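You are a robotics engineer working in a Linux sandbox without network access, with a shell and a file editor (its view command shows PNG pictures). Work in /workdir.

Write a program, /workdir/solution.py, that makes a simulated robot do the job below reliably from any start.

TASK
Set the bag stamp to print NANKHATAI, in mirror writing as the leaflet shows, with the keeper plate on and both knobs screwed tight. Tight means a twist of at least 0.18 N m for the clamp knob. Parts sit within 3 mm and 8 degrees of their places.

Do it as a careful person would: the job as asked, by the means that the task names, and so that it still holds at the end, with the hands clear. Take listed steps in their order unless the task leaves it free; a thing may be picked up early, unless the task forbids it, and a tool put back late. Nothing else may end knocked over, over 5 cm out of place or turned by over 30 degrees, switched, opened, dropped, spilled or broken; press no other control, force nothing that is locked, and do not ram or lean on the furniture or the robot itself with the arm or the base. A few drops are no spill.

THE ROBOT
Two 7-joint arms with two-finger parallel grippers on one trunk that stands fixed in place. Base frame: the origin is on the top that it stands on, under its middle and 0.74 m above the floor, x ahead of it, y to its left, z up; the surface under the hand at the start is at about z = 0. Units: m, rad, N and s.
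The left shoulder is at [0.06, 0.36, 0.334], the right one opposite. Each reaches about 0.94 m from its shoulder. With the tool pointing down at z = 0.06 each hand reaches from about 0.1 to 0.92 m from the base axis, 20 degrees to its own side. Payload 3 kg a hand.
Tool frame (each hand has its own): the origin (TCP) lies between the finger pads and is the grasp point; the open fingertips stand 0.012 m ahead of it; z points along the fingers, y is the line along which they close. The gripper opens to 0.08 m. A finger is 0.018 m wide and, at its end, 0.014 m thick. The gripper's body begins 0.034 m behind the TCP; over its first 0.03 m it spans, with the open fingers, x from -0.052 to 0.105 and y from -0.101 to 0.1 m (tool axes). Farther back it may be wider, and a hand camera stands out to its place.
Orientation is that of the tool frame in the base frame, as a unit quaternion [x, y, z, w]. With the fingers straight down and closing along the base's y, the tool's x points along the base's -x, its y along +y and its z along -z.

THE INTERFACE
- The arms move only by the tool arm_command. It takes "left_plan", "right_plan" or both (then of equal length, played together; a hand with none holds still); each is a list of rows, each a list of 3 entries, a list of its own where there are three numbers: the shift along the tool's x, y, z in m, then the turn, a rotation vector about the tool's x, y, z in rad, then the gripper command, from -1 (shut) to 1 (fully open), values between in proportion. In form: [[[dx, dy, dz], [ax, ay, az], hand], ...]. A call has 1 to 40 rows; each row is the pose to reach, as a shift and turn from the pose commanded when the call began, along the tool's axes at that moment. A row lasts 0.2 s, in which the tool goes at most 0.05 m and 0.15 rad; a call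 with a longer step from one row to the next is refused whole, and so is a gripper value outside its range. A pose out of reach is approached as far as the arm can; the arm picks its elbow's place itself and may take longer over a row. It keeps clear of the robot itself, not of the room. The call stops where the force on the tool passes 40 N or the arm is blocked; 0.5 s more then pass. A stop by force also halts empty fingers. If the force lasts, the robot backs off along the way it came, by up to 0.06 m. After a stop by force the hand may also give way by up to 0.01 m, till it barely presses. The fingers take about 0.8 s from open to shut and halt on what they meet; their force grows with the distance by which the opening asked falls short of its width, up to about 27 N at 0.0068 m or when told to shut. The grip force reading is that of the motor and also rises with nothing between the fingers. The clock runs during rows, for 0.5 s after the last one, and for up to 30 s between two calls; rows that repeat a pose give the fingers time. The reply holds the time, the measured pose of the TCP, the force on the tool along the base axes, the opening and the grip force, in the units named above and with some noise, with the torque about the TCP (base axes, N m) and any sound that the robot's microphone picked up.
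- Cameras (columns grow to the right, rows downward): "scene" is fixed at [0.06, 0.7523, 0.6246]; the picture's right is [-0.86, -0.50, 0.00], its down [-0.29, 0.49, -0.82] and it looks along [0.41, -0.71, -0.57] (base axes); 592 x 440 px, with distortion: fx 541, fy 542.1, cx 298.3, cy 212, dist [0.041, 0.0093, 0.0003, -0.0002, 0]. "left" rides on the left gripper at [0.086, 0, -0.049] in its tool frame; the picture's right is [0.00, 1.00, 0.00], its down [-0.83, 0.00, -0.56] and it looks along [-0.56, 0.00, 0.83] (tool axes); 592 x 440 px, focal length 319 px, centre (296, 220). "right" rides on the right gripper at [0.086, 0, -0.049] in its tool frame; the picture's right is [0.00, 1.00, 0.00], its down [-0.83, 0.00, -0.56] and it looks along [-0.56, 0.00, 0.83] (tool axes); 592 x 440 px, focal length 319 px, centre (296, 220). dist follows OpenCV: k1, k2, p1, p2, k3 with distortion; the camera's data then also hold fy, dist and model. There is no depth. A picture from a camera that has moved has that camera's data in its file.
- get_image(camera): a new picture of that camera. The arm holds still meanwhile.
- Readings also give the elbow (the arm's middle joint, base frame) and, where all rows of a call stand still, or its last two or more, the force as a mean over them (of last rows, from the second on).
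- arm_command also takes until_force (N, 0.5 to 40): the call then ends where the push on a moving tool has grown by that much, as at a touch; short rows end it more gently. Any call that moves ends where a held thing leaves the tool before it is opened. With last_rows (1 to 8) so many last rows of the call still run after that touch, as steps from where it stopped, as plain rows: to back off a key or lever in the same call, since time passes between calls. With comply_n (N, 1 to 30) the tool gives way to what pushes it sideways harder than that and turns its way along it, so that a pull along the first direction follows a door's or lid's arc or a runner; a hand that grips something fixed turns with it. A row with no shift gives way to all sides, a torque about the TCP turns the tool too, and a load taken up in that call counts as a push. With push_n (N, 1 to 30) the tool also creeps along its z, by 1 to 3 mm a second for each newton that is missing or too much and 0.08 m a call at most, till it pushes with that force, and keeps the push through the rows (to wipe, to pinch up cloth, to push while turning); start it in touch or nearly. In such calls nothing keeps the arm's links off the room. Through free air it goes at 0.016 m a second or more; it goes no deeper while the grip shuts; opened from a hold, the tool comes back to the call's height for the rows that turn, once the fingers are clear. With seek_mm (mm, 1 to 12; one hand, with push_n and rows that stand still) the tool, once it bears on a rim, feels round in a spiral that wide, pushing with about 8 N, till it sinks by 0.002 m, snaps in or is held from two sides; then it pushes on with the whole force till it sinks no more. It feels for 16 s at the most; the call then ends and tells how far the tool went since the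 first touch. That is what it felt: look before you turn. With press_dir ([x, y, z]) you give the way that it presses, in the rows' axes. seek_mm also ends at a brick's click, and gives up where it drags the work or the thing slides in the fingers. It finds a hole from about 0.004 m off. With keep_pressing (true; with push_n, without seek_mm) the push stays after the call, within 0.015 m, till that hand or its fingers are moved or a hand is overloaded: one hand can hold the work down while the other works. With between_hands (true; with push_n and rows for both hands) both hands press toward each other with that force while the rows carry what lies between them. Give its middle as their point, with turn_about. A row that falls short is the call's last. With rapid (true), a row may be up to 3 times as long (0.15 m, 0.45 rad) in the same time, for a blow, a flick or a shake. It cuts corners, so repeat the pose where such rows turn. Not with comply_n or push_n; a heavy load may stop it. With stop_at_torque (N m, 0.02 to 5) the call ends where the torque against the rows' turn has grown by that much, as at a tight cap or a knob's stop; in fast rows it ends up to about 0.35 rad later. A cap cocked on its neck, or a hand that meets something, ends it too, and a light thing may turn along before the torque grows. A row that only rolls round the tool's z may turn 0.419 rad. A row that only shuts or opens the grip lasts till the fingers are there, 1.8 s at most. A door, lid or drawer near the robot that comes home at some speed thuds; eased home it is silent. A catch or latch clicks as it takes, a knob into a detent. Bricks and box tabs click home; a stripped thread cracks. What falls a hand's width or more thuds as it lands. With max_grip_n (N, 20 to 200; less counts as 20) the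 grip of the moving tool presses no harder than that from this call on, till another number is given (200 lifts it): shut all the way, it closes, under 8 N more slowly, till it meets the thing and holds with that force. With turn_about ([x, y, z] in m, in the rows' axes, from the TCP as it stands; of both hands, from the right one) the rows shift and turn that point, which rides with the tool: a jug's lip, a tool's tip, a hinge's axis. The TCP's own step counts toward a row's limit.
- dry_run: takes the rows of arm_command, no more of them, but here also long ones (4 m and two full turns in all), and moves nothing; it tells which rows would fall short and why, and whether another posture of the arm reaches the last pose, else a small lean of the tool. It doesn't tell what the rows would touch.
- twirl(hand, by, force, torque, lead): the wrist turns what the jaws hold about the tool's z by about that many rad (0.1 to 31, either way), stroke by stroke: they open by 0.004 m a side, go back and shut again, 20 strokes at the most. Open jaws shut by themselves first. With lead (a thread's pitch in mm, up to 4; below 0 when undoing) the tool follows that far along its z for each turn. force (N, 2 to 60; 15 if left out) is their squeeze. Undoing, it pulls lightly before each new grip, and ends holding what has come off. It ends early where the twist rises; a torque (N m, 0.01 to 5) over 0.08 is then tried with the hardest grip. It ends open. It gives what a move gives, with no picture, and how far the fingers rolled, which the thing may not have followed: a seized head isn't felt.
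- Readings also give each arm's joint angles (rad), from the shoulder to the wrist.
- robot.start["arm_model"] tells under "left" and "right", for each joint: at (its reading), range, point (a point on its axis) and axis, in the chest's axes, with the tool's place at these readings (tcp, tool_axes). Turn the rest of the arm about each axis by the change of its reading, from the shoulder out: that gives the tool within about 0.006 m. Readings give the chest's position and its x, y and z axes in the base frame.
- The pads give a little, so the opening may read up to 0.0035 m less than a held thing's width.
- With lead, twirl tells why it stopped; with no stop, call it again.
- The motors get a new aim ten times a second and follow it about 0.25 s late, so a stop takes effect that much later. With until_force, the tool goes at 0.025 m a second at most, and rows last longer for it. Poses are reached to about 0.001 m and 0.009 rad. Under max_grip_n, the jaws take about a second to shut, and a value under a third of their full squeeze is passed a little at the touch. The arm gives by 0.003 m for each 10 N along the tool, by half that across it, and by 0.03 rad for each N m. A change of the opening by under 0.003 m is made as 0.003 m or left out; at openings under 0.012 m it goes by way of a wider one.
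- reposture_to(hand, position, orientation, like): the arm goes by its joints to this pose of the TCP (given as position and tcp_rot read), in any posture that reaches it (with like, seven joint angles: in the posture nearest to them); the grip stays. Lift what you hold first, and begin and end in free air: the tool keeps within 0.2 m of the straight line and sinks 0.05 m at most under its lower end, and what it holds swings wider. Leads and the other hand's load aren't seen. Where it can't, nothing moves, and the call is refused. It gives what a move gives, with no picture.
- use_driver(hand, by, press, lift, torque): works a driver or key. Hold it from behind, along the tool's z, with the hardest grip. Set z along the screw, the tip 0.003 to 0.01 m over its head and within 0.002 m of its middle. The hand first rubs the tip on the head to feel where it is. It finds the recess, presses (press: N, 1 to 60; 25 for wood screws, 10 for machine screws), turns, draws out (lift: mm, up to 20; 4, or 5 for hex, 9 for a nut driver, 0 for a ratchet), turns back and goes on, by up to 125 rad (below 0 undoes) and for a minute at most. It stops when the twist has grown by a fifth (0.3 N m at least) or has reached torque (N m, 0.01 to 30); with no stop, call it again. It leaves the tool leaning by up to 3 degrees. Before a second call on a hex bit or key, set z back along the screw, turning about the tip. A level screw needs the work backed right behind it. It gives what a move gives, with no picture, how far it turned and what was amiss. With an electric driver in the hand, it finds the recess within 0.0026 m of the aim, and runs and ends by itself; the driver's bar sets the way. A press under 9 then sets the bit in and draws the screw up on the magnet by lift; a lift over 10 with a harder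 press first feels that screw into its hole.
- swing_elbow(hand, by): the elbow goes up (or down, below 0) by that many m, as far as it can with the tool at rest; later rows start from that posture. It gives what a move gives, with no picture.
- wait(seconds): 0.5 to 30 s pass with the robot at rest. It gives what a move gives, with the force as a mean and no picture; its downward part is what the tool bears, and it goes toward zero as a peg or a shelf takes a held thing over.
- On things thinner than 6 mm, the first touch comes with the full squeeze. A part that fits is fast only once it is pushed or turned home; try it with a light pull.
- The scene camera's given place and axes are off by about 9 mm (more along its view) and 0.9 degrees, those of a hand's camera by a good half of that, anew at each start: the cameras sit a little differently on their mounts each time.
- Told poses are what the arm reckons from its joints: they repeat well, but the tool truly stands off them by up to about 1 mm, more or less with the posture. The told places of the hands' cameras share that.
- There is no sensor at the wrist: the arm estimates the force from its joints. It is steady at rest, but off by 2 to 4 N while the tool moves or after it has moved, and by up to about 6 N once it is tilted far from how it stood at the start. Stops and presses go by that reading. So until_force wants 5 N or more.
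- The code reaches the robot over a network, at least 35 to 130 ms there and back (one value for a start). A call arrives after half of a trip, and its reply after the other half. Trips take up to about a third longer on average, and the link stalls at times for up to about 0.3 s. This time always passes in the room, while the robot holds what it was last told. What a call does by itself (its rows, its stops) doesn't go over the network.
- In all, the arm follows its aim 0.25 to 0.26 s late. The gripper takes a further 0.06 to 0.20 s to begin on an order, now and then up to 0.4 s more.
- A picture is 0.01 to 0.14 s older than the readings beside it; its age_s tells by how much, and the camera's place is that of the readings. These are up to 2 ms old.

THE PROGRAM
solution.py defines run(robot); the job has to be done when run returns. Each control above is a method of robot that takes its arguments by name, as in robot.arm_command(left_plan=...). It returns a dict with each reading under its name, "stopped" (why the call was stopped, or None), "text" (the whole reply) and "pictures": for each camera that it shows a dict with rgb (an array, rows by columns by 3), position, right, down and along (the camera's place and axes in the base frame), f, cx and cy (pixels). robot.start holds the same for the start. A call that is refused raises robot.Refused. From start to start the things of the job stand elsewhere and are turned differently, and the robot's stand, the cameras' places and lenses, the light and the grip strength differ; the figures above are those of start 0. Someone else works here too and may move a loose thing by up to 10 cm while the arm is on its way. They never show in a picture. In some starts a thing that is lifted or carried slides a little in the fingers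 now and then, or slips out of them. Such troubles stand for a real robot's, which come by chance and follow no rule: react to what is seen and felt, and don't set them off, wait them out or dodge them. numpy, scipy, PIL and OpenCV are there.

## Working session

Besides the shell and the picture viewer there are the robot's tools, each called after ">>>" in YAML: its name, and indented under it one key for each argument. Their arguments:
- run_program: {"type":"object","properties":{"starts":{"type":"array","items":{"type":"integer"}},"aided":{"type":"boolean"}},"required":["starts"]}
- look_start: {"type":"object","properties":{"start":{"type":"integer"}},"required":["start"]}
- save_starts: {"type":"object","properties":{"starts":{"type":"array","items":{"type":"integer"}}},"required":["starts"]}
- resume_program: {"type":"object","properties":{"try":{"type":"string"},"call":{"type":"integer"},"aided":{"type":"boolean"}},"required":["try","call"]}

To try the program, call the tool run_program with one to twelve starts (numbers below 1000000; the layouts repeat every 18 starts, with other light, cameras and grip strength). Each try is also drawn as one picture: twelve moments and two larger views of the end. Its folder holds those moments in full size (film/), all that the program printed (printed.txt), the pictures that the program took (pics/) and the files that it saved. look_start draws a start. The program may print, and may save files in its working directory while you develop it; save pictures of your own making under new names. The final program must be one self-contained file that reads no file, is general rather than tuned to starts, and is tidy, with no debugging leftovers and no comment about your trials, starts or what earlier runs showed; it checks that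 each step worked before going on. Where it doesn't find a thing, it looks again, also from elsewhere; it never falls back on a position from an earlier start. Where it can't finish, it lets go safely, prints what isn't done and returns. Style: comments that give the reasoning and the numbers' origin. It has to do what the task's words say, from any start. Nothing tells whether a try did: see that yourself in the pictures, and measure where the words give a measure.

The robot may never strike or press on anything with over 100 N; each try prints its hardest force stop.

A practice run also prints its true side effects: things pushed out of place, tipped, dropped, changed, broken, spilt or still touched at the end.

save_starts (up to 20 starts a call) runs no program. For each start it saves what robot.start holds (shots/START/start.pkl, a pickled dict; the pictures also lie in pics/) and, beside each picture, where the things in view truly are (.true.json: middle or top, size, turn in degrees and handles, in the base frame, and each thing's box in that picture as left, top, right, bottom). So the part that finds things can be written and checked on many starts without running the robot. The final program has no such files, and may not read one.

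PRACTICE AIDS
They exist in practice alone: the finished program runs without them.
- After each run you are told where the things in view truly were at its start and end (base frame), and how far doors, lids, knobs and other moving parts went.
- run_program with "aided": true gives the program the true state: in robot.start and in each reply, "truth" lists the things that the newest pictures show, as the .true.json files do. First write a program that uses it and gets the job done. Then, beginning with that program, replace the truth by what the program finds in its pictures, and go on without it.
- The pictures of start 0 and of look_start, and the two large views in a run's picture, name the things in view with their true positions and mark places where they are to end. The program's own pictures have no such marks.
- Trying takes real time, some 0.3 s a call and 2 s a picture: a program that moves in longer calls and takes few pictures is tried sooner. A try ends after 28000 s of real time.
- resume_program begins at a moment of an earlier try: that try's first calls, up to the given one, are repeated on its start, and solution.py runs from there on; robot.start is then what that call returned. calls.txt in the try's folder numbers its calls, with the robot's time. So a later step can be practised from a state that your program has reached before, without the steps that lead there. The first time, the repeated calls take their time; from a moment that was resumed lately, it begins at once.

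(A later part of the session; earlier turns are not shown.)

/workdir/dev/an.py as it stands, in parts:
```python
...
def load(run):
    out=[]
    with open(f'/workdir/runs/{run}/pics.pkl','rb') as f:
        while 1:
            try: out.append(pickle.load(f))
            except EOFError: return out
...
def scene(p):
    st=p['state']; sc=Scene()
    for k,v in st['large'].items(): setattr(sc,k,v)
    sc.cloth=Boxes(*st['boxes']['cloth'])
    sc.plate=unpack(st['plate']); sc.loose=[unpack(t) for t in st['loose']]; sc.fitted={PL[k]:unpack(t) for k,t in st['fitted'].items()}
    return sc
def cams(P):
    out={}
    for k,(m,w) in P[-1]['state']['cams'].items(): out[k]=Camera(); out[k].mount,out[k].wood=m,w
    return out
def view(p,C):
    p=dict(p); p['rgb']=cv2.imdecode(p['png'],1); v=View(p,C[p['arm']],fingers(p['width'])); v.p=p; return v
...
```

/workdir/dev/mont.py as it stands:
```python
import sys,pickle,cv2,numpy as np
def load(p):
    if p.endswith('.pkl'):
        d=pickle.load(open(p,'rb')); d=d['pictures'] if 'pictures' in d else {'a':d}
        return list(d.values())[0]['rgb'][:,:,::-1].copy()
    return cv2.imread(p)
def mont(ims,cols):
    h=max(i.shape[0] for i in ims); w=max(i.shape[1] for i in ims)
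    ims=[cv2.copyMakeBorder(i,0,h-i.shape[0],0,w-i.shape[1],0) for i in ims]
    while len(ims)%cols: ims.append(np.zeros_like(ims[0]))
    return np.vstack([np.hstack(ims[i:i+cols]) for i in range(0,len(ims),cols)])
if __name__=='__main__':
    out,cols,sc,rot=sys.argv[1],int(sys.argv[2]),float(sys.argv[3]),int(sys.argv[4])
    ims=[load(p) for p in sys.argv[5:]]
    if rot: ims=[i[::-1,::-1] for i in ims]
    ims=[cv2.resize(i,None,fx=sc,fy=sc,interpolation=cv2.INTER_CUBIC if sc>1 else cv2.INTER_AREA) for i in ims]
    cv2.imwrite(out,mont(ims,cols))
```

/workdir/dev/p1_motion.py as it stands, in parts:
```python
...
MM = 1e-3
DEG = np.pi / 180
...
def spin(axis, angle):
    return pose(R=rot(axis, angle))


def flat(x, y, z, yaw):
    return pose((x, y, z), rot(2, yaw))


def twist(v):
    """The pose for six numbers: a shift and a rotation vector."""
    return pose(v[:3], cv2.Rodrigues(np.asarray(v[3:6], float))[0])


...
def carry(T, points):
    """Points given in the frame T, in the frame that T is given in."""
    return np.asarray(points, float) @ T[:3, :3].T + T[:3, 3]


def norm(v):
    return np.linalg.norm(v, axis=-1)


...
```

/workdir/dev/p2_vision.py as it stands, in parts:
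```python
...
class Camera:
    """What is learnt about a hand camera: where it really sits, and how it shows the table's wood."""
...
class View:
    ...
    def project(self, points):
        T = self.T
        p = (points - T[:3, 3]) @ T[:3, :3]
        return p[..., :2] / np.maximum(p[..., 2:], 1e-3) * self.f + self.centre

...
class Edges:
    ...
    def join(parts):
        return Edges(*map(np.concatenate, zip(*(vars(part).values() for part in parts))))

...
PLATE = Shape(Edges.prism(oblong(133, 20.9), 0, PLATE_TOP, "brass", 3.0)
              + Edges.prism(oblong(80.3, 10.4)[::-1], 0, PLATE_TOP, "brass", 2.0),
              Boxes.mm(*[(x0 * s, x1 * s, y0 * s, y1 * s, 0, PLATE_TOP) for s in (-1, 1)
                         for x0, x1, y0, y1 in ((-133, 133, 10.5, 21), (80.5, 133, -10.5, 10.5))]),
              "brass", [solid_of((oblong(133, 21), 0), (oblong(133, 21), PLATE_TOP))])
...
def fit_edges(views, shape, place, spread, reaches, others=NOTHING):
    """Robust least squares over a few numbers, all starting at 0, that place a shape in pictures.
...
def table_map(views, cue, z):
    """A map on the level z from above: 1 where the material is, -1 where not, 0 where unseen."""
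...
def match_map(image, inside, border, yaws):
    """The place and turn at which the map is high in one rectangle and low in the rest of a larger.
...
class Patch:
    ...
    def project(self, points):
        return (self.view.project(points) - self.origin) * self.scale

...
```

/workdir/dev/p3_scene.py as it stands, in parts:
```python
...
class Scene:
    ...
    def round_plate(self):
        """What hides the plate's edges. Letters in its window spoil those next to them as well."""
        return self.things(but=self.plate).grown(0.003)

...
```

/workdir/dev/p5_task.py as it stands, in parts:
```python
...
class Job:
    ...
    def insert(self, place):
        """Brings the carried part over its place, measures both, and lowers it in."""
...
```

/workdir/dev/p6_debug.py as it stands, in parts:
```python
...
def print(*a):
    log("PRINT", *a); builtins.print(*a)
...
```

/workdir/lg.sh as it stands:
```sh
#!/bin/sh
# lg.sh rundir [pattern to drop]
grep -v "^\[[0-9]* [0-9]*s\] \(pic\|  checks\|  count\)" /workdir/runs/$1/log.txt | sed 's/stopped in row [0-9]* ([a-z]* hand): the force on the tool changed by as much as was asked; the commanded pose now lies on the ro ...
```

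View /workdir/v/a.png

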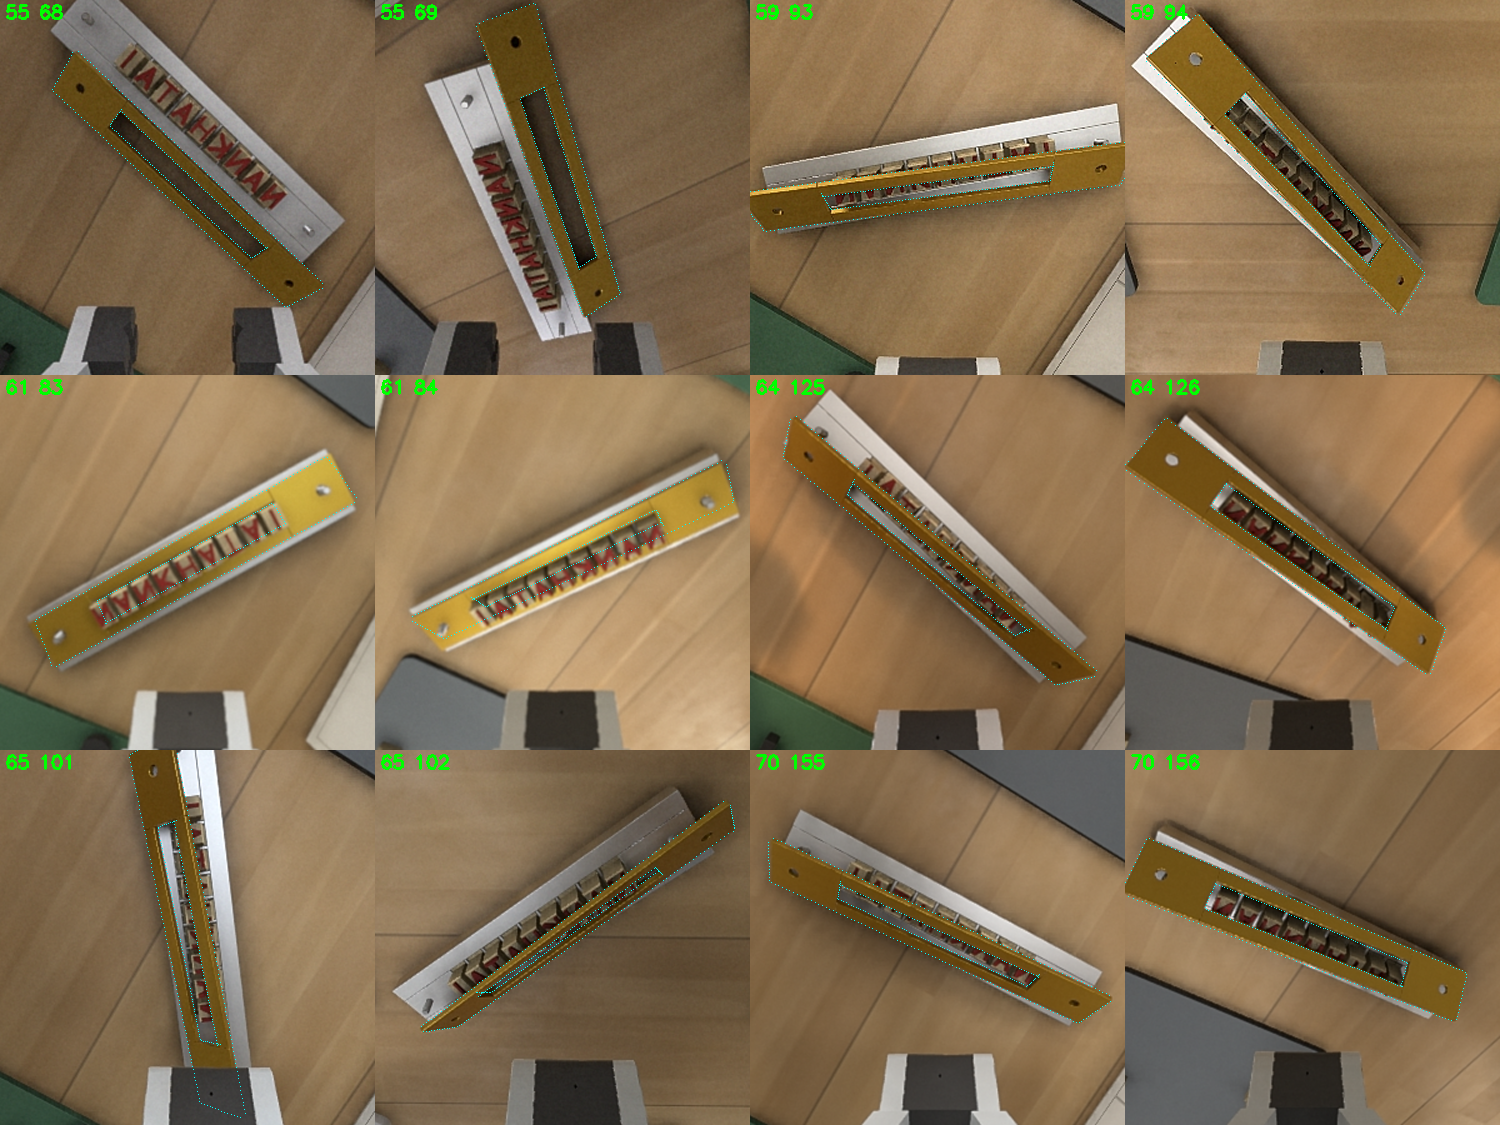

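```bash
cd /workdir
./lg.sh 028_start63 | sed -n '/TESTDROP plate/,$p' | grep -v -E "clock|find holder" | cut -c1-190 | head -50; echo; ./lg.sh 028_start68 | sed -n '/TESTDROP plate/,$p' | grep -v -E "clock|find holder|\] holder" | cut -c1-190 | head -75; grep -B3 -A2 "STOPPED.*40" runs/028_start70/log.txt | cut -c1-220 | head -20
```

```text
[436 622s] TESTDROP plate 0.17005856549905546 [ 0.3  -0.12  0.08] in holder [0.02 0.18 0.08]
[438 625s] PRINT test drop
[439 626s] PRINT the plate was lost on the way
[440 629s] SOUND heard: thud, thud
[454 655s] plate [ 320.74 -124.07    8.67] 8.068993076504878 yaw 151.43493349467778 roll, pitch [ 0. -0.] [([0.32, -0.124, 0.008], -29.0, 4)]
[454 655s] take plate [ 0.32 -0.12  0.01] right c4.8 w42/52 tilt 0 roll 0 at [-30.   0.  14.] low 9.6
[459 660s]   gone ['knob@[ 296. -154.   14.] t0 ']
[462 667s] lower TOUCH above 0.7 [ 1.7 -1.9  2.5]
[465 671s] TESTDROP plate 0.6415297483536153 [ 0.35 -0.01  0.08] in holder [-0.04  0.08  0.08]
[467 674s] PRINT test drop
[468 675s] PRINT the plate was lost on the way
[494 719s]   new  block@[270.  -7.  14.] t81L? < a t0 e[41.3  3.6 -1.2]> 
[518 768s] plate [317.14 -13.64  -0.92] 0.0839750113105107 yaw 3.653272965182452 roll, pitch [-0.  0.] [([0.317, -0.014, 0.002], 4.0, 0)]
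[518 768s] take plate [ 0.32 -0.01  0.  ] left c3.0 w42/52 tilt 0 roll 0 at [14. -0. 14.] low 1.6
[523 772s]   new  block@[379.  -9.  17.] t34L? < i t0 e[  6.8 -79.3  -5. ]> 
[523 772s]   gone ['block@[270.  -7.  14.] t81L? ']
[526 778s] lower None above 0.2 [-2.3 -0.7  2.3]
[529 782s] TESTDROP plate 0.9954501448161228 [0.31 0.06 0.08] in holder [-0.01  0.    0.08]
[531 784s] PRINT test drop
[532 786s] PRINT the plate was lost on the way
[544 805s]   gone ['block@[379.  -9.  17.] t34L? ']
[620 963s] plate [299.13  61.19  17.32] 17.320120224828084 yaw 7.562535778163448 roll, pitch [-0. -0.] [([0.299, 0.061, 0.02], 7.0, 0)]
[620 963s] the keeper plate is on
[620 963s] take knob [ 0.25 -0.32  0.01] right c5.0 w25/35 tilt 4 roll 9 at [-1.  4. 16.] low 8.9
[630 981s] lower None above -0.3 [ 0.6 -2.3  1.2]
[634 984s] held knob 0.98 49 [ 2.13  0.08 -0.61] [-0.01  2.43  0.02]
[634 984s] PRINT there is no place to set the knob down
[637 987s] held knob 0.98 50 [ 0.02  0.   -0.02] [ 0.   -0.01  0.01]
[637 987s] PRINT there is no place to set the knob down
[640 989s] held knob 0.98 50 [ 0.02 -0.   -0.01] [ 0.   -0.01  0.01]
[640 989s] PRINT there is no place to set the knob down
[643 991s] held knob 0.98 50 [ 0.02 -0.   -0.01] [ 0.   -0.01  0.01]
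[643 991s] PRINT there is no place to set the knob down
[646 993s] held knob 0.98 50 [ 0.02 -0.01 -0.01] [ 0.   -0.01  0.01]
[646 993s] PRINT there is no place to set the knob down
[649 996s] held knob 0.98 50 [ 0.01 -0.   -0.02] [ 0.   -0.01  0.01]
[649 996s] PRINT there is no place to set the knob down
[652 998s] held knob 0.98 50 [ 0.02  0.01 -0.  ] [ 0.   -0.01  0.01]
[652 998s] PRINT there is no place to set the knob down
[655 1000s] held knob 0.98 50 [ 0.01 -0.01 -0.01] [ 0.01 -0.01  0.01]
[655 1000s] PRINT there is no place to set the knob down
[658 1002s] held knob 0.98 50 [ 0.02 -0.   -0.01] [ 0.01 -0.01  0.01]
[658 1002s] PRINT there is no place to set the knob down
[661 1005s] held knob 0.98 50 [ 0.01 -0.   -0.01] [ 0.01 -0.01  0.01]
[661 1005s] PRINT there is no place to set the knob down
[664 1007s] held knob 0.98 50 [ 0.01 -0.01 -0.01] [ 0.01 -0.01  0.01]
[664 1007s] PRINT there is no place to set the knob down
[667 1009s] held knob 0.98 50 [ 0.01 -0.01 -0.01] [ 0.01 -0.01  0.01]
[667 1009s] PRINT there is no place to set the knob down
[667 1009s] PRINT giving up on knob 1

[607 928s] TESTDROP plate 0.5242977466388083 [ 0.31 -0.21  0.08] in holder [-0.01  0.08  0.08]
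[609 931s] PRINT test drop
[610 932s] PRINT the plate was lost on the way
[623 955s] plate [ 324.7  -207.62    6.68] 7.882437816562539 yaw 6.207490564817106 roll, pitch [-0. -0.] [([0.326, -0.208, 0.007], 6.0, 7)]
[623 955s] take plate [ 0.32 -0.21  0.01] right c4.2 w42/52 tilt -0 roll 0 at [14. -0. 14.] low 9.4
[631 965s] lower TOUCH above 1.0 [-0.4 -1.3  1.9]
[633 968s] PRINT the fingers didn't shut on the plate as they should
[646 994s] plate [ 322.3  -192.89    6.79] 6.793339298594521 yaw 7.113578246321434 roll, pitch [-0.  0.] [([0.323, -0.193, 0.006], 7.0, 11)]
[646 994s] take plate [ 0.32 -0.19  0.01] right c4.0 w42/52 tilt 0 roll 0 at [14. -0.  9.] low 3.8
[654 1003s] lower None above 0.3 [-0.1 -1.2  2.5]
[656 1005s] PRINT the fingers didn't shut on the plate as they should
[669 1030s] plate [ 321.08 -178.03    0.01] 0.008833219037648887 yaw 11.489310746798337 roll, pitch [-0. -0.] [([0.322, -0.178, 0.002], 11.0, 0)]
[669 1030s] take plate [ 0.32 -0.18  0.  ] right c6.9 w10/16 tilt 0 roll -0 at [-14. -16.  14.] low 1.5
[678 1043s] lower None above 0.6 [0.3 0.  4. ]
[682 1047s] held plate 0.96 152 [-0.49  0.39  1.05] [-0.25  0.06 -0.11]
[682 1047s] put down plate [ 0.33 -0.32  0.03] tilt -0.06293028032683941
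[686 1050s] held plate 0.97 151 [-0.03  0.06  0.06] [ 0.29 -0.03 -0.01]
[688 1055s] lower TOUCH above 1.3 [ 0.   0.9 -1.9]
[692 1059s]   new  knob@[ 350. -401.   14.] t1L? <kn t0 e[-0.6  0.7  0.1]> 
[699 1071s]   new  knob@[ 350. -402.   14.] t2L <kn t0 e[-0.5  0.3  0.2]> 
[699 1071s] take plate [ 0.35 -0.3   0.02] right c2.8 w42/52 tilt 0 roll -0 at [-14.   0.   7.] low 15.0
[707 1084s] lower None above -0.2 [-0.6 -0.3  0.7]
[710 1088s] TESTDROP plate 0.6355474753535428 [ 0.3  -0.19  0.08] in holder [-0.01  0.06  0.08]
[712 1090s] PRINT test drop
[713 1091s] PRINT the plate was lost on the way
[726 1114s] plate [ 318.74 -189.15    1.18] 0.18117633384049942 yaw 7.061212774972936 roll, pitch [-0.  0.] [([0.319, -0.189, 0.002], 7.0, 0)]
[726 1114s] take plate [ 0.32 -0.19  0.  ] right c6.9 w42/48 tilt -0 roll -0 at [ 0.  0. 14.] low 1.7
[734 1128s] lower None above 0.7 [0.  0.1 0.1]
[735 1130s] STOPPED arm_command stopped in row 1 (right hand): the force on the tool passed its limit at 40 N (the readings are from after the stop); the commanded pose is now the measured o
[737 1133s] TESTDROP plate 0.9111847176870399 [ 0.29 -0.13  0.08] in holder [-0.    0.01  0.08]
[739 1135s] PRINT test drop
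[740 1136s] PRINT the plate was lost on the way
[752 1157s] plate [ 299.55 -175.47    1.43] 0.02896860353999845 yaw 14.901340798025721 roll, pitch [0. 0.] [([0.3, -0.176, 0.002], 15.0, 0)]
[752 1157s] take plate [ 0.3  -0.18  0.  ] right c6.8 w10/16 tilt -0 roll 0 at [-14. -16.  14.] low 1.5
[761 1170s] lower None above 0.8 [ 0.2 -0.4  3.1]
[765 1174s] held plate 0.9 139 [-0.13  0.39  0.71] [ 0.73 -0.15 -0.07]
[765 1174s] put down plate [ 0.33 -0.32  0.03] tilt 0.14860157441837313
[769 1177s] held plate 0.95 149 [-0.12  0.05  0.13] [ 0.05 -0.05 -0.04]
[771 1182s] lower TOUCH above 1.7 [-0.2  0.2 -2. ]
[775 1186s] take plate [ 0.35 -0.3   0.02] right c2.6 w42/52 tilt 0 roll -0 at [-14.   0.   7.] low 15.0
[783 1194s] lower None above -0.4 [0.  1.3 1.5]
[789 1200s] held plate 0.88 147 [-0.3   0.27  0.33] [-0.44 -0.03 -0.02]
[792 1205s] lower TOUCH above 6.1 [ 0.7 -0.2 -1.6]
[796 1209s] the keeper plate is on
[796 1209s] take knob [ 0.25 -0.45  0.01] right c1.5 w25/35 tilt 0 roll 0 at [ 0.  0. 16.] low 4.0
[804 1220s] lower None above 0.4 [-0.7  0.2  0.2]
[810 1227s] held knob 0.98 54 [0.15 0.28 0.73] [-0.06  0.04 -0.  ]
[813 1233s] lower TOUCH above 0.6 [1.1 0.9 6. ]
[817 1236s] knob 1 is on
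[817 1236s] MISLABEL [ 0.35 -0.4   0.01]
[817 1236s] take knob [ 0.35 -0.4   0.01] right c13.5 w25/35 tilt -31 roll -1 at [ 0.  4. -4.] low 9.3
[828 1254s] lower None above 0.8 [-0.4  0.1  1.4]
[832 1258s] held knob 0.94 17 [-0.5   0.01 -0.8 ] [ 0.04  0.03 -0.03]
[832 1258s] put down knob [ 0.27 -0.52  0.02] tilt 51.981616821613045
[839 1271s] held knob 1.0 20 [-0.02 -0.03 -0.11] [-0.06  0.01  0.04]
[841 1276s] lower None above -0.3 [ 1.   0.3 -0.1]
[853 1290s]   new  knob@[ 259. -524.   13.] t90 <kn t90 e[-0.8 -0.2 -0.4]> 
[853 1290s] take knob [ 0.26 -0.52  0.01] right c6.4 w25/35 tilt 54 roll -0 at [ 0.  4. 18.] low 1.6
[863 1304s] lower None above 0.6 [ 0.7  0.  -0.8]
[867 1307s] held knob 0.95 18 [-0.09 -0.01 -0.28] [-0.03  0.03  0.02]
[867 1307s] put down knob [ 0.4  -0.19  0.02] tilt -29.025840528997
[872 1315s] held knob 0.95 18 [0.01 0.18 0.  ] [-0.16 -0.    0.1 ]
[874 1320s] lower None above 1.2 [-0.3  0.5  4.5]
[878 1324s] take knob [ 0.4  -0.19  0.01] right c1.0 w25/35 tilt 0 roll 0 at [ 0.  0. 16.] low 4.0
[887 1333s] lower None above -0.2 [ 0.  -0.6  1.1]
[893 1338s] held knob 1.0 57 [-0.    0.29  0.04] [ 0.05  0.08 -0.  ]
[896 1344s] lower TOUCH above 0.6 [ 0.6 -0.9  1.1]
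[901 1351s] steady left [73.84 -1.06 53.85] 44.999999999999986
[910 1364s] lower TOUCH above 7.3 [-0.2 -1.1  0.4]
[911 1366s] pressing [-1.5  0.6 13.2] [-0.56  0.56 -0.26]
[917 1374s] knob [(0.3, 21, np.float64(21.5)), (0.3, 21, np.float64(23.3)), (0.97, 67, np.float64(27.4)), (0.97, 67, np.float64(27.7)), (0.97, 67, np.float64(27.9))] [-114.92   -0.27   27.35
[920 1380s] lower None above 0.4 [-0.3  0.8  1.2]
[926 1390s] SHORT (np.float64(0.005010517156648847), np.float64(0.009379409012158526)) [ 0.47  0.72  0.99  2.3  -1.8   1.21 -0.67] ['time: 1388.0', 'left_grip_width: 0.0', 'left_gripper_forc
[928 1394s] knob 2 is on
[928 1394s] PRINT The stamp is set to print NANKHATAI.
```

```bash
cd /workdir; ./lg.sh 028_start67 | sed -n '/MISLABEL/,$p' | grep -v -E "clock|find holder|\] holder|lower" | cut -c1-170 | head -60
```

```text
[683 1026s] MISLABEL [ 0.27 -0.33  0.01]
[683 1026s] take knob [ 0.27 -0.33  0.01] right c13.2 w25/35 tilt -30 roll -0 at [-0. -4. -4.] low 9.1
[695 1040s] held knob 0.8 16 [-0.5   0.02 -1.38] [ 0.02  3.26 -0.01]
[695 1040s] put down knob [ 0.39 -0.13  0.02] tilt 48.74482779000528
[701 1048s] held knob 1.0 19 [-6.24  0.02  4.33] [ 0.02 -2.62 -0.02]
[713 1065s]   new  knob@[ 382. -132.   13.] t90 <kn t90 e[ 1.9 -1.9 -0.4]> 
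[713 1065s] take knob [ 0.38 -0.13  0.01] right c8.5 w25/35 tilt 0 roll -0 at [0. 6. 4.] low 6.6
[725 1083s] held knob 0.98 55 [ 0.05 -0.07  0.  ] [0.02 0.04 0.  ]
[725 1083s] put down knob [ 0.41 -0.14  0.02] tilt -8.030516544049066
[729 1086s] held knob 0.93 50 [ 0.05 -0.12  0.07] [ 0.01  0.01 -0.14]
[735 1095s] take knob [ 0.41 -0.15  0.01] right c8.3 w25/35 tilt 2 roll 0 at [0. 4. 4.] low 5.2
[740 1102s]   doubt knob@[ 411. -145.   13.] t98? <kn t90 e[ 1.2 -0.2  0.3]> 
[740 1102s] PRINT the knob isn't where it was
[762 1144s]   new  knob@[ 410. -145.   13.] t90 <kn t90 e[ 0.3 -0.3 -0.4]> 
[762 1144s] take knob [ 0.41 -0.15  0.01] right c8.3 w25/35 tilt 0 roll -0 at [0. 6. 4.] low 6.6
[774 1157s] held knob 0.85 66 [ 0.09 -0.2   0.26] [ 0.03  0.03 -0.09]
[774 1157s] put down knob [ 0.41 -0.14  0.02] tilt 7.959992365219692
[778 1159s] held knob 0.89 70 [ 0.05  0.07 -0.02] [ 0.    0.02 -0.02]
[784 1168s] take knob [ 0.41 -0.14  0.01] right c8.2 w25/35 tilt 2 roll -0 at [0. 4. 4.] low 5.2
[796 1180s] held knob 0.93 74 [-0.67 -0.1   1.71] [ 0.01 -4.39 -0.06]
[796 1180s] put down knob [ 0.41 -0.14  0.02] tilt 6.383088415581114
[800 1182s] held knob 0.96 77 [-0.01 -0.02  0.02] [ 0.01 -0.02 -0.05]
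[806 1190s] take knob [ 0.41 -0.15  0.01] right c8.2 w25/35 tilt 2 roll -0 at [0. 4. 4.] low 5.2
[818 1202s] held knob 0.97 78 [-1.05 -0.22  1.07] [ 0.   -4.69 -0.13]
[818 1202s] put down knob [ 0.41 -0.14  0.02] tilt 6.682517882155437
[822 1204s] held knob 0.94 75 [-0.01 -0.01 -0.01] [-0.01 -0.02 -0.11]
[828 1213s] take knob [ 0.41 -0.14  0.01] right c8.2 w25/35 tilt 2 roll -0 at [0. 4. 4.] low 5.2
[840 1225s] held knob 0.95 76 [-0.72 -0.09  1.17] [ 0.01 -4.49 -0.05]
[840 1225s] put down knob [ 0.41 -0.14  0.02] tilt 6.483072055314928
[844 1227s] held knob 0.95 76 [-0.01 -0.03  0.01] [ 0.01 -0.03 -0.05]
[850 1236s] take knob [ 0.41 -0.14  0.01] right c8.2 w25/35 tilt 2 roll 0 at [0. 4. 4.] low 5.2
[862 1247s] held knob 0.91 71 [-1.12 -0.2   1.29] [ 0.   -4.53 -0.1 ]
[862 1247s] put down knob [ 0.41 -0.14  0.02] tilt 6.525724154525509
[866 1250s] held knob 0.94 73 [-0.01  0.    0.03] [-0.01 -0.02 -0.09]
[872 1258s] take knob [ 0.41 -0.14  0.01] right c8.2 w25/35 tilt 2 roll -0 at [0. 4. 4.] low 5.2
[884 1270s] held knob 0.9 72 [-0.64 -0.03  1.55] [ 0.   -4.32  0.04]
[884 1270s] put down knob [ 0.41 -0.14  0.02] tilt 6.3087990178055415
[888 1272s] held knob 0.91 73 [-0.02 -0.    0.03] [-0.   -0.03  0.03]
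[894 1281s] take knob [ 0.41 -0.15  0.01] right c8.2 w25/35 tilt 2 roll 0 at [0. 4. 4.] low 5.2
[906 1292s] held knob 0.93 74 [-1.03 -0.1   1.32] [ 0.01 -4.53 -0.04]
[906 1292s] put down knob [ 0.41 -0.14  0.02] tilt 6.523696223632045
[910 1295s] held knob 0.96 77 [-0.02  0.01  0.02] [ 0.   -0.03 -0.03]
[916 1304s] take knob [ 0.41 -0.15  0.01] right c8.2 w25/35 tilt 2 roll 0 at [0. 4. 4.] low 5.2
[928 1315s] held knob 0.88 70 [-1.01 -0.03  1.02] [ 0.01 -4.1   0.02]
[928 1315s] put down knob [ 0.41 -0.14  0.02] tilt 6.094775559382992
[932 1318s] held knob 0.9 72 [-0.02 -0.04  0.01] [-0.   -0.02 -0.02]
[938 1326s] take knob [ 0.41 -0.15  0.01] right c8.2 w25/35 tilt 2 roll -0 at [0. 4. 4.] low 5.2
[950 1338s] held knob 0.95 74 [-0.97 -0.16  0.95] [-0.   -5.3  -0.07]
[950 1338s] put down knob [ 0.41 -0.14  0.02] tilt 7.287578546228356
[954 1340s] held knob 0.91 71 [-0.01 -0.01 -0.03] [-0.   -0.01 -0.06]
[960 1349s] take knob [ 0.41 -0.15  0.01] right c8.2 w25/35 tilt 2 roll 0 at [0. 4. 4.] low 5.2
[972 1360s] held knob 0.94 75 [-0.83 -0.11  1.42] [ 0.02 -4.72 -0.03]
[972 1360s] put down knob [ 0.41 -0.14  0.02] tilt 6.712543626801239
[976 1362s] held knob 0.96 77 [-0.01 -0.01  0.02] [ 0.01 -0.03 -0.05]
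[982 1371s] take knob [ 0.41 -0.15  0.01] right c8.2 w25/35 tilt 2 roll -0 at [0. 4. 4.] low 5.2
[994 1383s] held knob 0.9 72 [-0.95  0.    1.49] [ 0.01 -5.26  0.07]
[994 1383s] put down knob [ 0.41 -0.14  0.02] tilt 7.2490791101400776
[998 1385s] held knob 0.91 73 [ 0.   -0.03  0.03] [ 0.01 -0.01  0.01]
[1004 1394s] take knob [ 0.41 -0.15  0.01] right c8.2 w25/35 tilt 2 roll -0 at [0. 4. 4.] low 5.2
[1016 1405s] held knob 0.93 74 [-0.49 -0.06  1.36] [ 0.01 -5.68  0.05]
```

```bash
cd /workdir; export OMP_NUM_THREADS=1; grep -B4 -A2 "passed its limit" runs/028_start70/log.txt | cut -c1-160; cat > dev/t55.py <<'E'
import sys,re; sys.path.insert(0,'/workdir/dev')
from an import *
cases=[]
for s in (55,59,61,63,64,65,67,68,70):
    P=load(f'028_start{s}'); C=cams(P); seen=[]
    for i,p in enumerate(P[:-1]):
        # a pair of look pictures followed by a sure plate
        if i>17 and p['label']=='look' and P[i-1]['label']=='look' and abs(p['position'][2]-.27)<.06:
            tr=[t for t in p['truth'] if 'plate' in t['name'] and 'tilt' in t]
            st=p['state']
            if not tr or not st['plate'] or st['plate'][4] or len(st['fitted'])<9: continue
            aim=[view(q,C) for q in (P[i-1],p)]
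            m=scene(p).plate.middle
            if max(norm(v.project(m)-v.centre) for v in aim)>25: continue
            key=tuple(np.round(tr[0]['centre'],2))
            if seen.count(key)>=1: continue
            seen.append(key); cases.append((s,i,[P[i-1],p],{k:(c.mount,c.wood) for k,c in C.items()},tr[0]))
pickle.dump(cases,open('/tmp/plates.pkl','wb')); print(len(cases))
E
python3 dev/t55.py; cat > dev/t56.py <<'E'
import sys,re; sys.path.insert(0,'/workdir/dev')
from an import *
for s,i,ps,cm,tr in pickle.load(open('/tmp/plates.pkl','rb')):
    C={}
    for k,(m,w) in cm.items(): C[k]=Camera(); C[k].mount,C[k].wood=m,w
    views=[view(p,C) for p in ps]; sc=scene(ps[1]); others=sc.round_plate()
    *place,yaw,score=match_map(table_map(views,'brass',.02),(-133,133,-21,21),(-147,147,-35,35),np.arange(0,180,3)*DEG)
    T=flat(*place,.016,yaw); out=[]
    for roll,tilt in ((0,1e-4),(0,.1),(-25,.1),(25,.1)):
        st=T@spin(0,roll*DEG)
        x,share,hits=fit_edges(views,PLATE,lambda x:st@twist(x),[.01,.01,.015,tilt,tilt,.06],[24,16,10,6,4,3,2,2],others); F=st@twist(x)
        out.append('%.2f/%d t%.0f e%.1f'%(share,hits,np.arccos(min(F[2,2],1))/DEG,norm(carry(F,[0,0,.002])-tr['centre'])/MM))
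    print(s,i,'true t%d z%d'%(tr['tilt'],tr['centre'][2]*1e3),'map %.2f'%score,' | '.join(out))
E
python3 dev/t56.py
```

```text
[726 1192s] take plate [ 0.37 -0.22  0.  ] right c6.4 w10/16 tilt 0 roll 0 at [-14.  16.  14.] low 1.5
[731 1201s] pic 139 take right
[731 1201s]   checks [('plate', 0.91, 255, (1.1)), ('knob', 0.94, 66, 0.62, (1.3))]
[731 1201s]   count 2 2 9 cpu 0.0
[734 1207s] lower stopped in row 11 (right hand): the force on the tool passed its limit at 40 N (the readings are from after the stop); the commanded pose is n
[738 1211s] pic 140 put_down right
[738 1211s] held plate 0.91 145 [ 0.18 -0.13  0.95] [-0.62 -0.02 -0.09]
37
55 59 true t0 z22 map 0.60 0.94/652 t0 e2.8 | 0.95/657 t0 e2.8 | 0.95/737 t2 e2.7 | 0.95/736 t1 e3.0
55 64 true t0 z2 map 0.59 0.92/610 t0 e1.4 | 0.96/737 t4 e2.4 | 0.94/657 t9 e3.1 | 0.73/498 t5 e1.1
55 69 true t28 z12 map 0.60 0.59/452 t0 e9.5 | 0.88/664 t28 e0.4 | 0.88/665 t29 e0.6 | 0.49/371 t15 e1.9
59 65 true t0 z22 map 0.60 0.98/757 t0 e1.4 | 0.98/679 t0 e1.3 | 0.98/675 t2 e1.4 | 0.97/749 t1 e1.6
59 70 true t5 z33 map 0.41 0.51/320 t0 e3.5 | 0.91/678 t5 e1.3 | 0.91/684 t5 e1.3 | 0.91/678 t5 e1.3
59 73 true t27 z11 map 0.57 0.36/276 t0 e40.7 | 0.80/602 t26 e3.7 | 0.67/506 t59 e11.5 | 0.80/604 t26 e3.1
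59 94 true t42 z34 map 0.46 0.61/288 t0 e12.1 | 0.93/685 t42 e1.0 | 0.60/262 t20 e16.9 | 0.93/688 t42 e1.0
61 67 true t0 z22 map 0.62 0.85/601 t0 e2.0 | 0.85/576 t1 e2.0 | 0.90/685 t14 e9.3 | 0.89/602 t17 e10.4
61 72 true t15 z14 map 0.60 0.71/478 t0 e4.4 | 0.88/593 t11 e2.1 | 0.85/635 t9 e2.1 | 0.94/709 t17 e1.8
61 79 true t1 z21 map 0.61 0.74/550 t0 e1.3 | 0.75/557 t1 e3.1 | 0.74/554 t1 e3.2 | 0.74/520 t2 e3.2
61 82 true t0 z20 map 0.47 0.54/190 t0 e3.7 | 0.62/218 t5 e0.9 | 0.61/199 t18 e6.9 | 0.50/176 t11 e4.6
63 73 true t0 z22 map 0.65 0.98/675 t0 e0.7 | 0.98/677 t0 e0.8 | 0.98/757 t2 e0.9 | 0.97/692 t1 e0.8
63 78 true t4 z8 map 0.51 0.70/537 t0 e2.8 | 0.76/521 t3 e0.6 | 0.79/606 t3 e1.5 | 0.74/571 t6 e0.4
63 95 true t0 z2 map 0.59 0.96/652 t0 e1.0 | 0.96/653 t1 e0.9 | 0.95/644 t3 e1.2 | 0.95/568 t4 e0.7
63 98 true t0 z20 map 0.51 0.91/363 t0 e3.6 | 0.93/343 t7 e2.7 | 0.94/381 t13 e0.5 | 0.96/375 t11 e0.4
64 116 true t0 z22 map 0.65 0.97/750 t0 e0.3 | 0.96/742 t1 e1.1 | 0.94/715 t7 e4.4 | 0.93/653 t7 e4.2
64 121 true t0 z2 map 0.53 0.87/564 t0 e0.8 | 0.87/572 t1 e0.6 | 0.89/665 t7 e0.8 | 0.75/498 t4 e1.8
64 124 true t47 z35 map 0.47 0.52/202 t0 e16.7 | 0.93/617 t48 e1.0 | 0.93/613 t48 e1.1 | 0.62/219 t40 e25.9
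65 79 true t0 z22 map 0.63 0.98/681 t0 e0.8 | 0.99/682 t0 e0.8 | 0.99/762 t1 e1.0 | 0.98/680 t1 e0.9
65 84 true t35 z14 map 0.54 0.41/313 t0 e35.6 | 0.84/624 t34 e4.2 | 0.84/626 t34 e4.0 | 0.48/360 t39 e29.6
65 93 true t0 z2 map 0.43 0.73/563 t0 e0.8 | 0.72/559 t2 e0.8 | 0.72/559 t2 e0.8 | 0.73/560 t1 e0.8
65 100 true t44 z34 map 0.49 0.45/170 t0 e16.4 | 0.93/572 t44 e2.1 | 0.93/572 t44 e1.9 | 0.75/240 t51 e29.9
67 73 true t0 z22 map 0.60 0.99/754 t0 e0.7 | 0.99/754 t1 e0.7 | 0.98/749 t1 e0.8 | 0.95/645 t4 e1.1
67 83 true t19 z14 map 0.57 0.59/425 t0 e1.0 | 0.93/609 t13 e0.5 | 0.78/564 t12 e1.9 | 0.90/659 t19 e0.8
67 88 true t27 z11 map 0.58 0.39/283 t0 e1.8 | 0.83/604 t27 e0.1 | 0.80/580 t17 e1.7 | 0.84/606 t28 e0.1
67 117 true t4 z10 map 0.62 0.86/552 t0 e3.6 | 0.95/610 t2 e1.9 | 0.93/607 t9 e2.3 | 0.97/674 t2 e1.6
68 116 true t0 z22 map 0.58 0.99/751 t0 e0.8 | 0.97/731 t1 e1.5 | 0.95/685 t8 e4.9 | 0.95/714 t7 e3.1
68 121 true t7 z7 map 0.59 0.94/565 t0 e2.2 | 0.97/559 t6 e1.3 | 0.91/596 t8 e1.3 | 0.99/739 t4 e1.1
68 126 true t11 z6 map 0.56 0.84/649 t0 e2.9 | 0.81/628 t11 e0.9 | 0.82/593 t12 e1.0 | 0.84/650 t1 e2.9
68 131 true t0 z2 map 0.58 0.96/638 t0 e0.9 | 0.96/657 t1 e0.9 | 0.97/663 t2 e0.9 | 0.96/656 t1 e0.9
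68 142 true t0 z2 map 0.56 0.97/659 t0 e1.2 | 0.97/573 t1 e1.0 | 0.97/725 t3 e1.7 | 0.97/720 t3 e2.0
68 145 true t0 z2 map 0.57 0.72/498 t0 e2.0 | 0.70/478 t1 e2.3 | 0.89/601 t8 e1.5 | 0.72/488 t3 e2.7
70 133 true t0 z22 map 0.66 0.95/733 t0 e0.8 | 0.93/704 t1 e1.5 | 0.93/682 t8 e3.8 | 0.93/706 t10 e6.1
70 138 true t0 z2 map 0.54 0.94/630 t0 e0.8 | 0.94/630 t0 e0.9 | 0.96/707 t1 e0.9 | 0.95/714 t3 e1.5
70 144 true t10 z17 map 0.60 0.57/414 t0 e0.8 | 0.92/685 t9 e2.7 | 0.93/569 t6 e2.6 | 0.94/704 t10 e2.7
70 149 true t2 z7 map 0.51 0.70/470 t0 e2.7 | 0.80/543 t3 e1.7 | 0.83/626 t4 e2.5 | 0.82/585 t3 e1.8
70 152 true t42 z34 map 0.53 0.66/303 t0 e16.6 | 0.69/285 t2 e16.8 | 0.61/287 t12 e13.8 | 0.89/637 t42 e2.4
```

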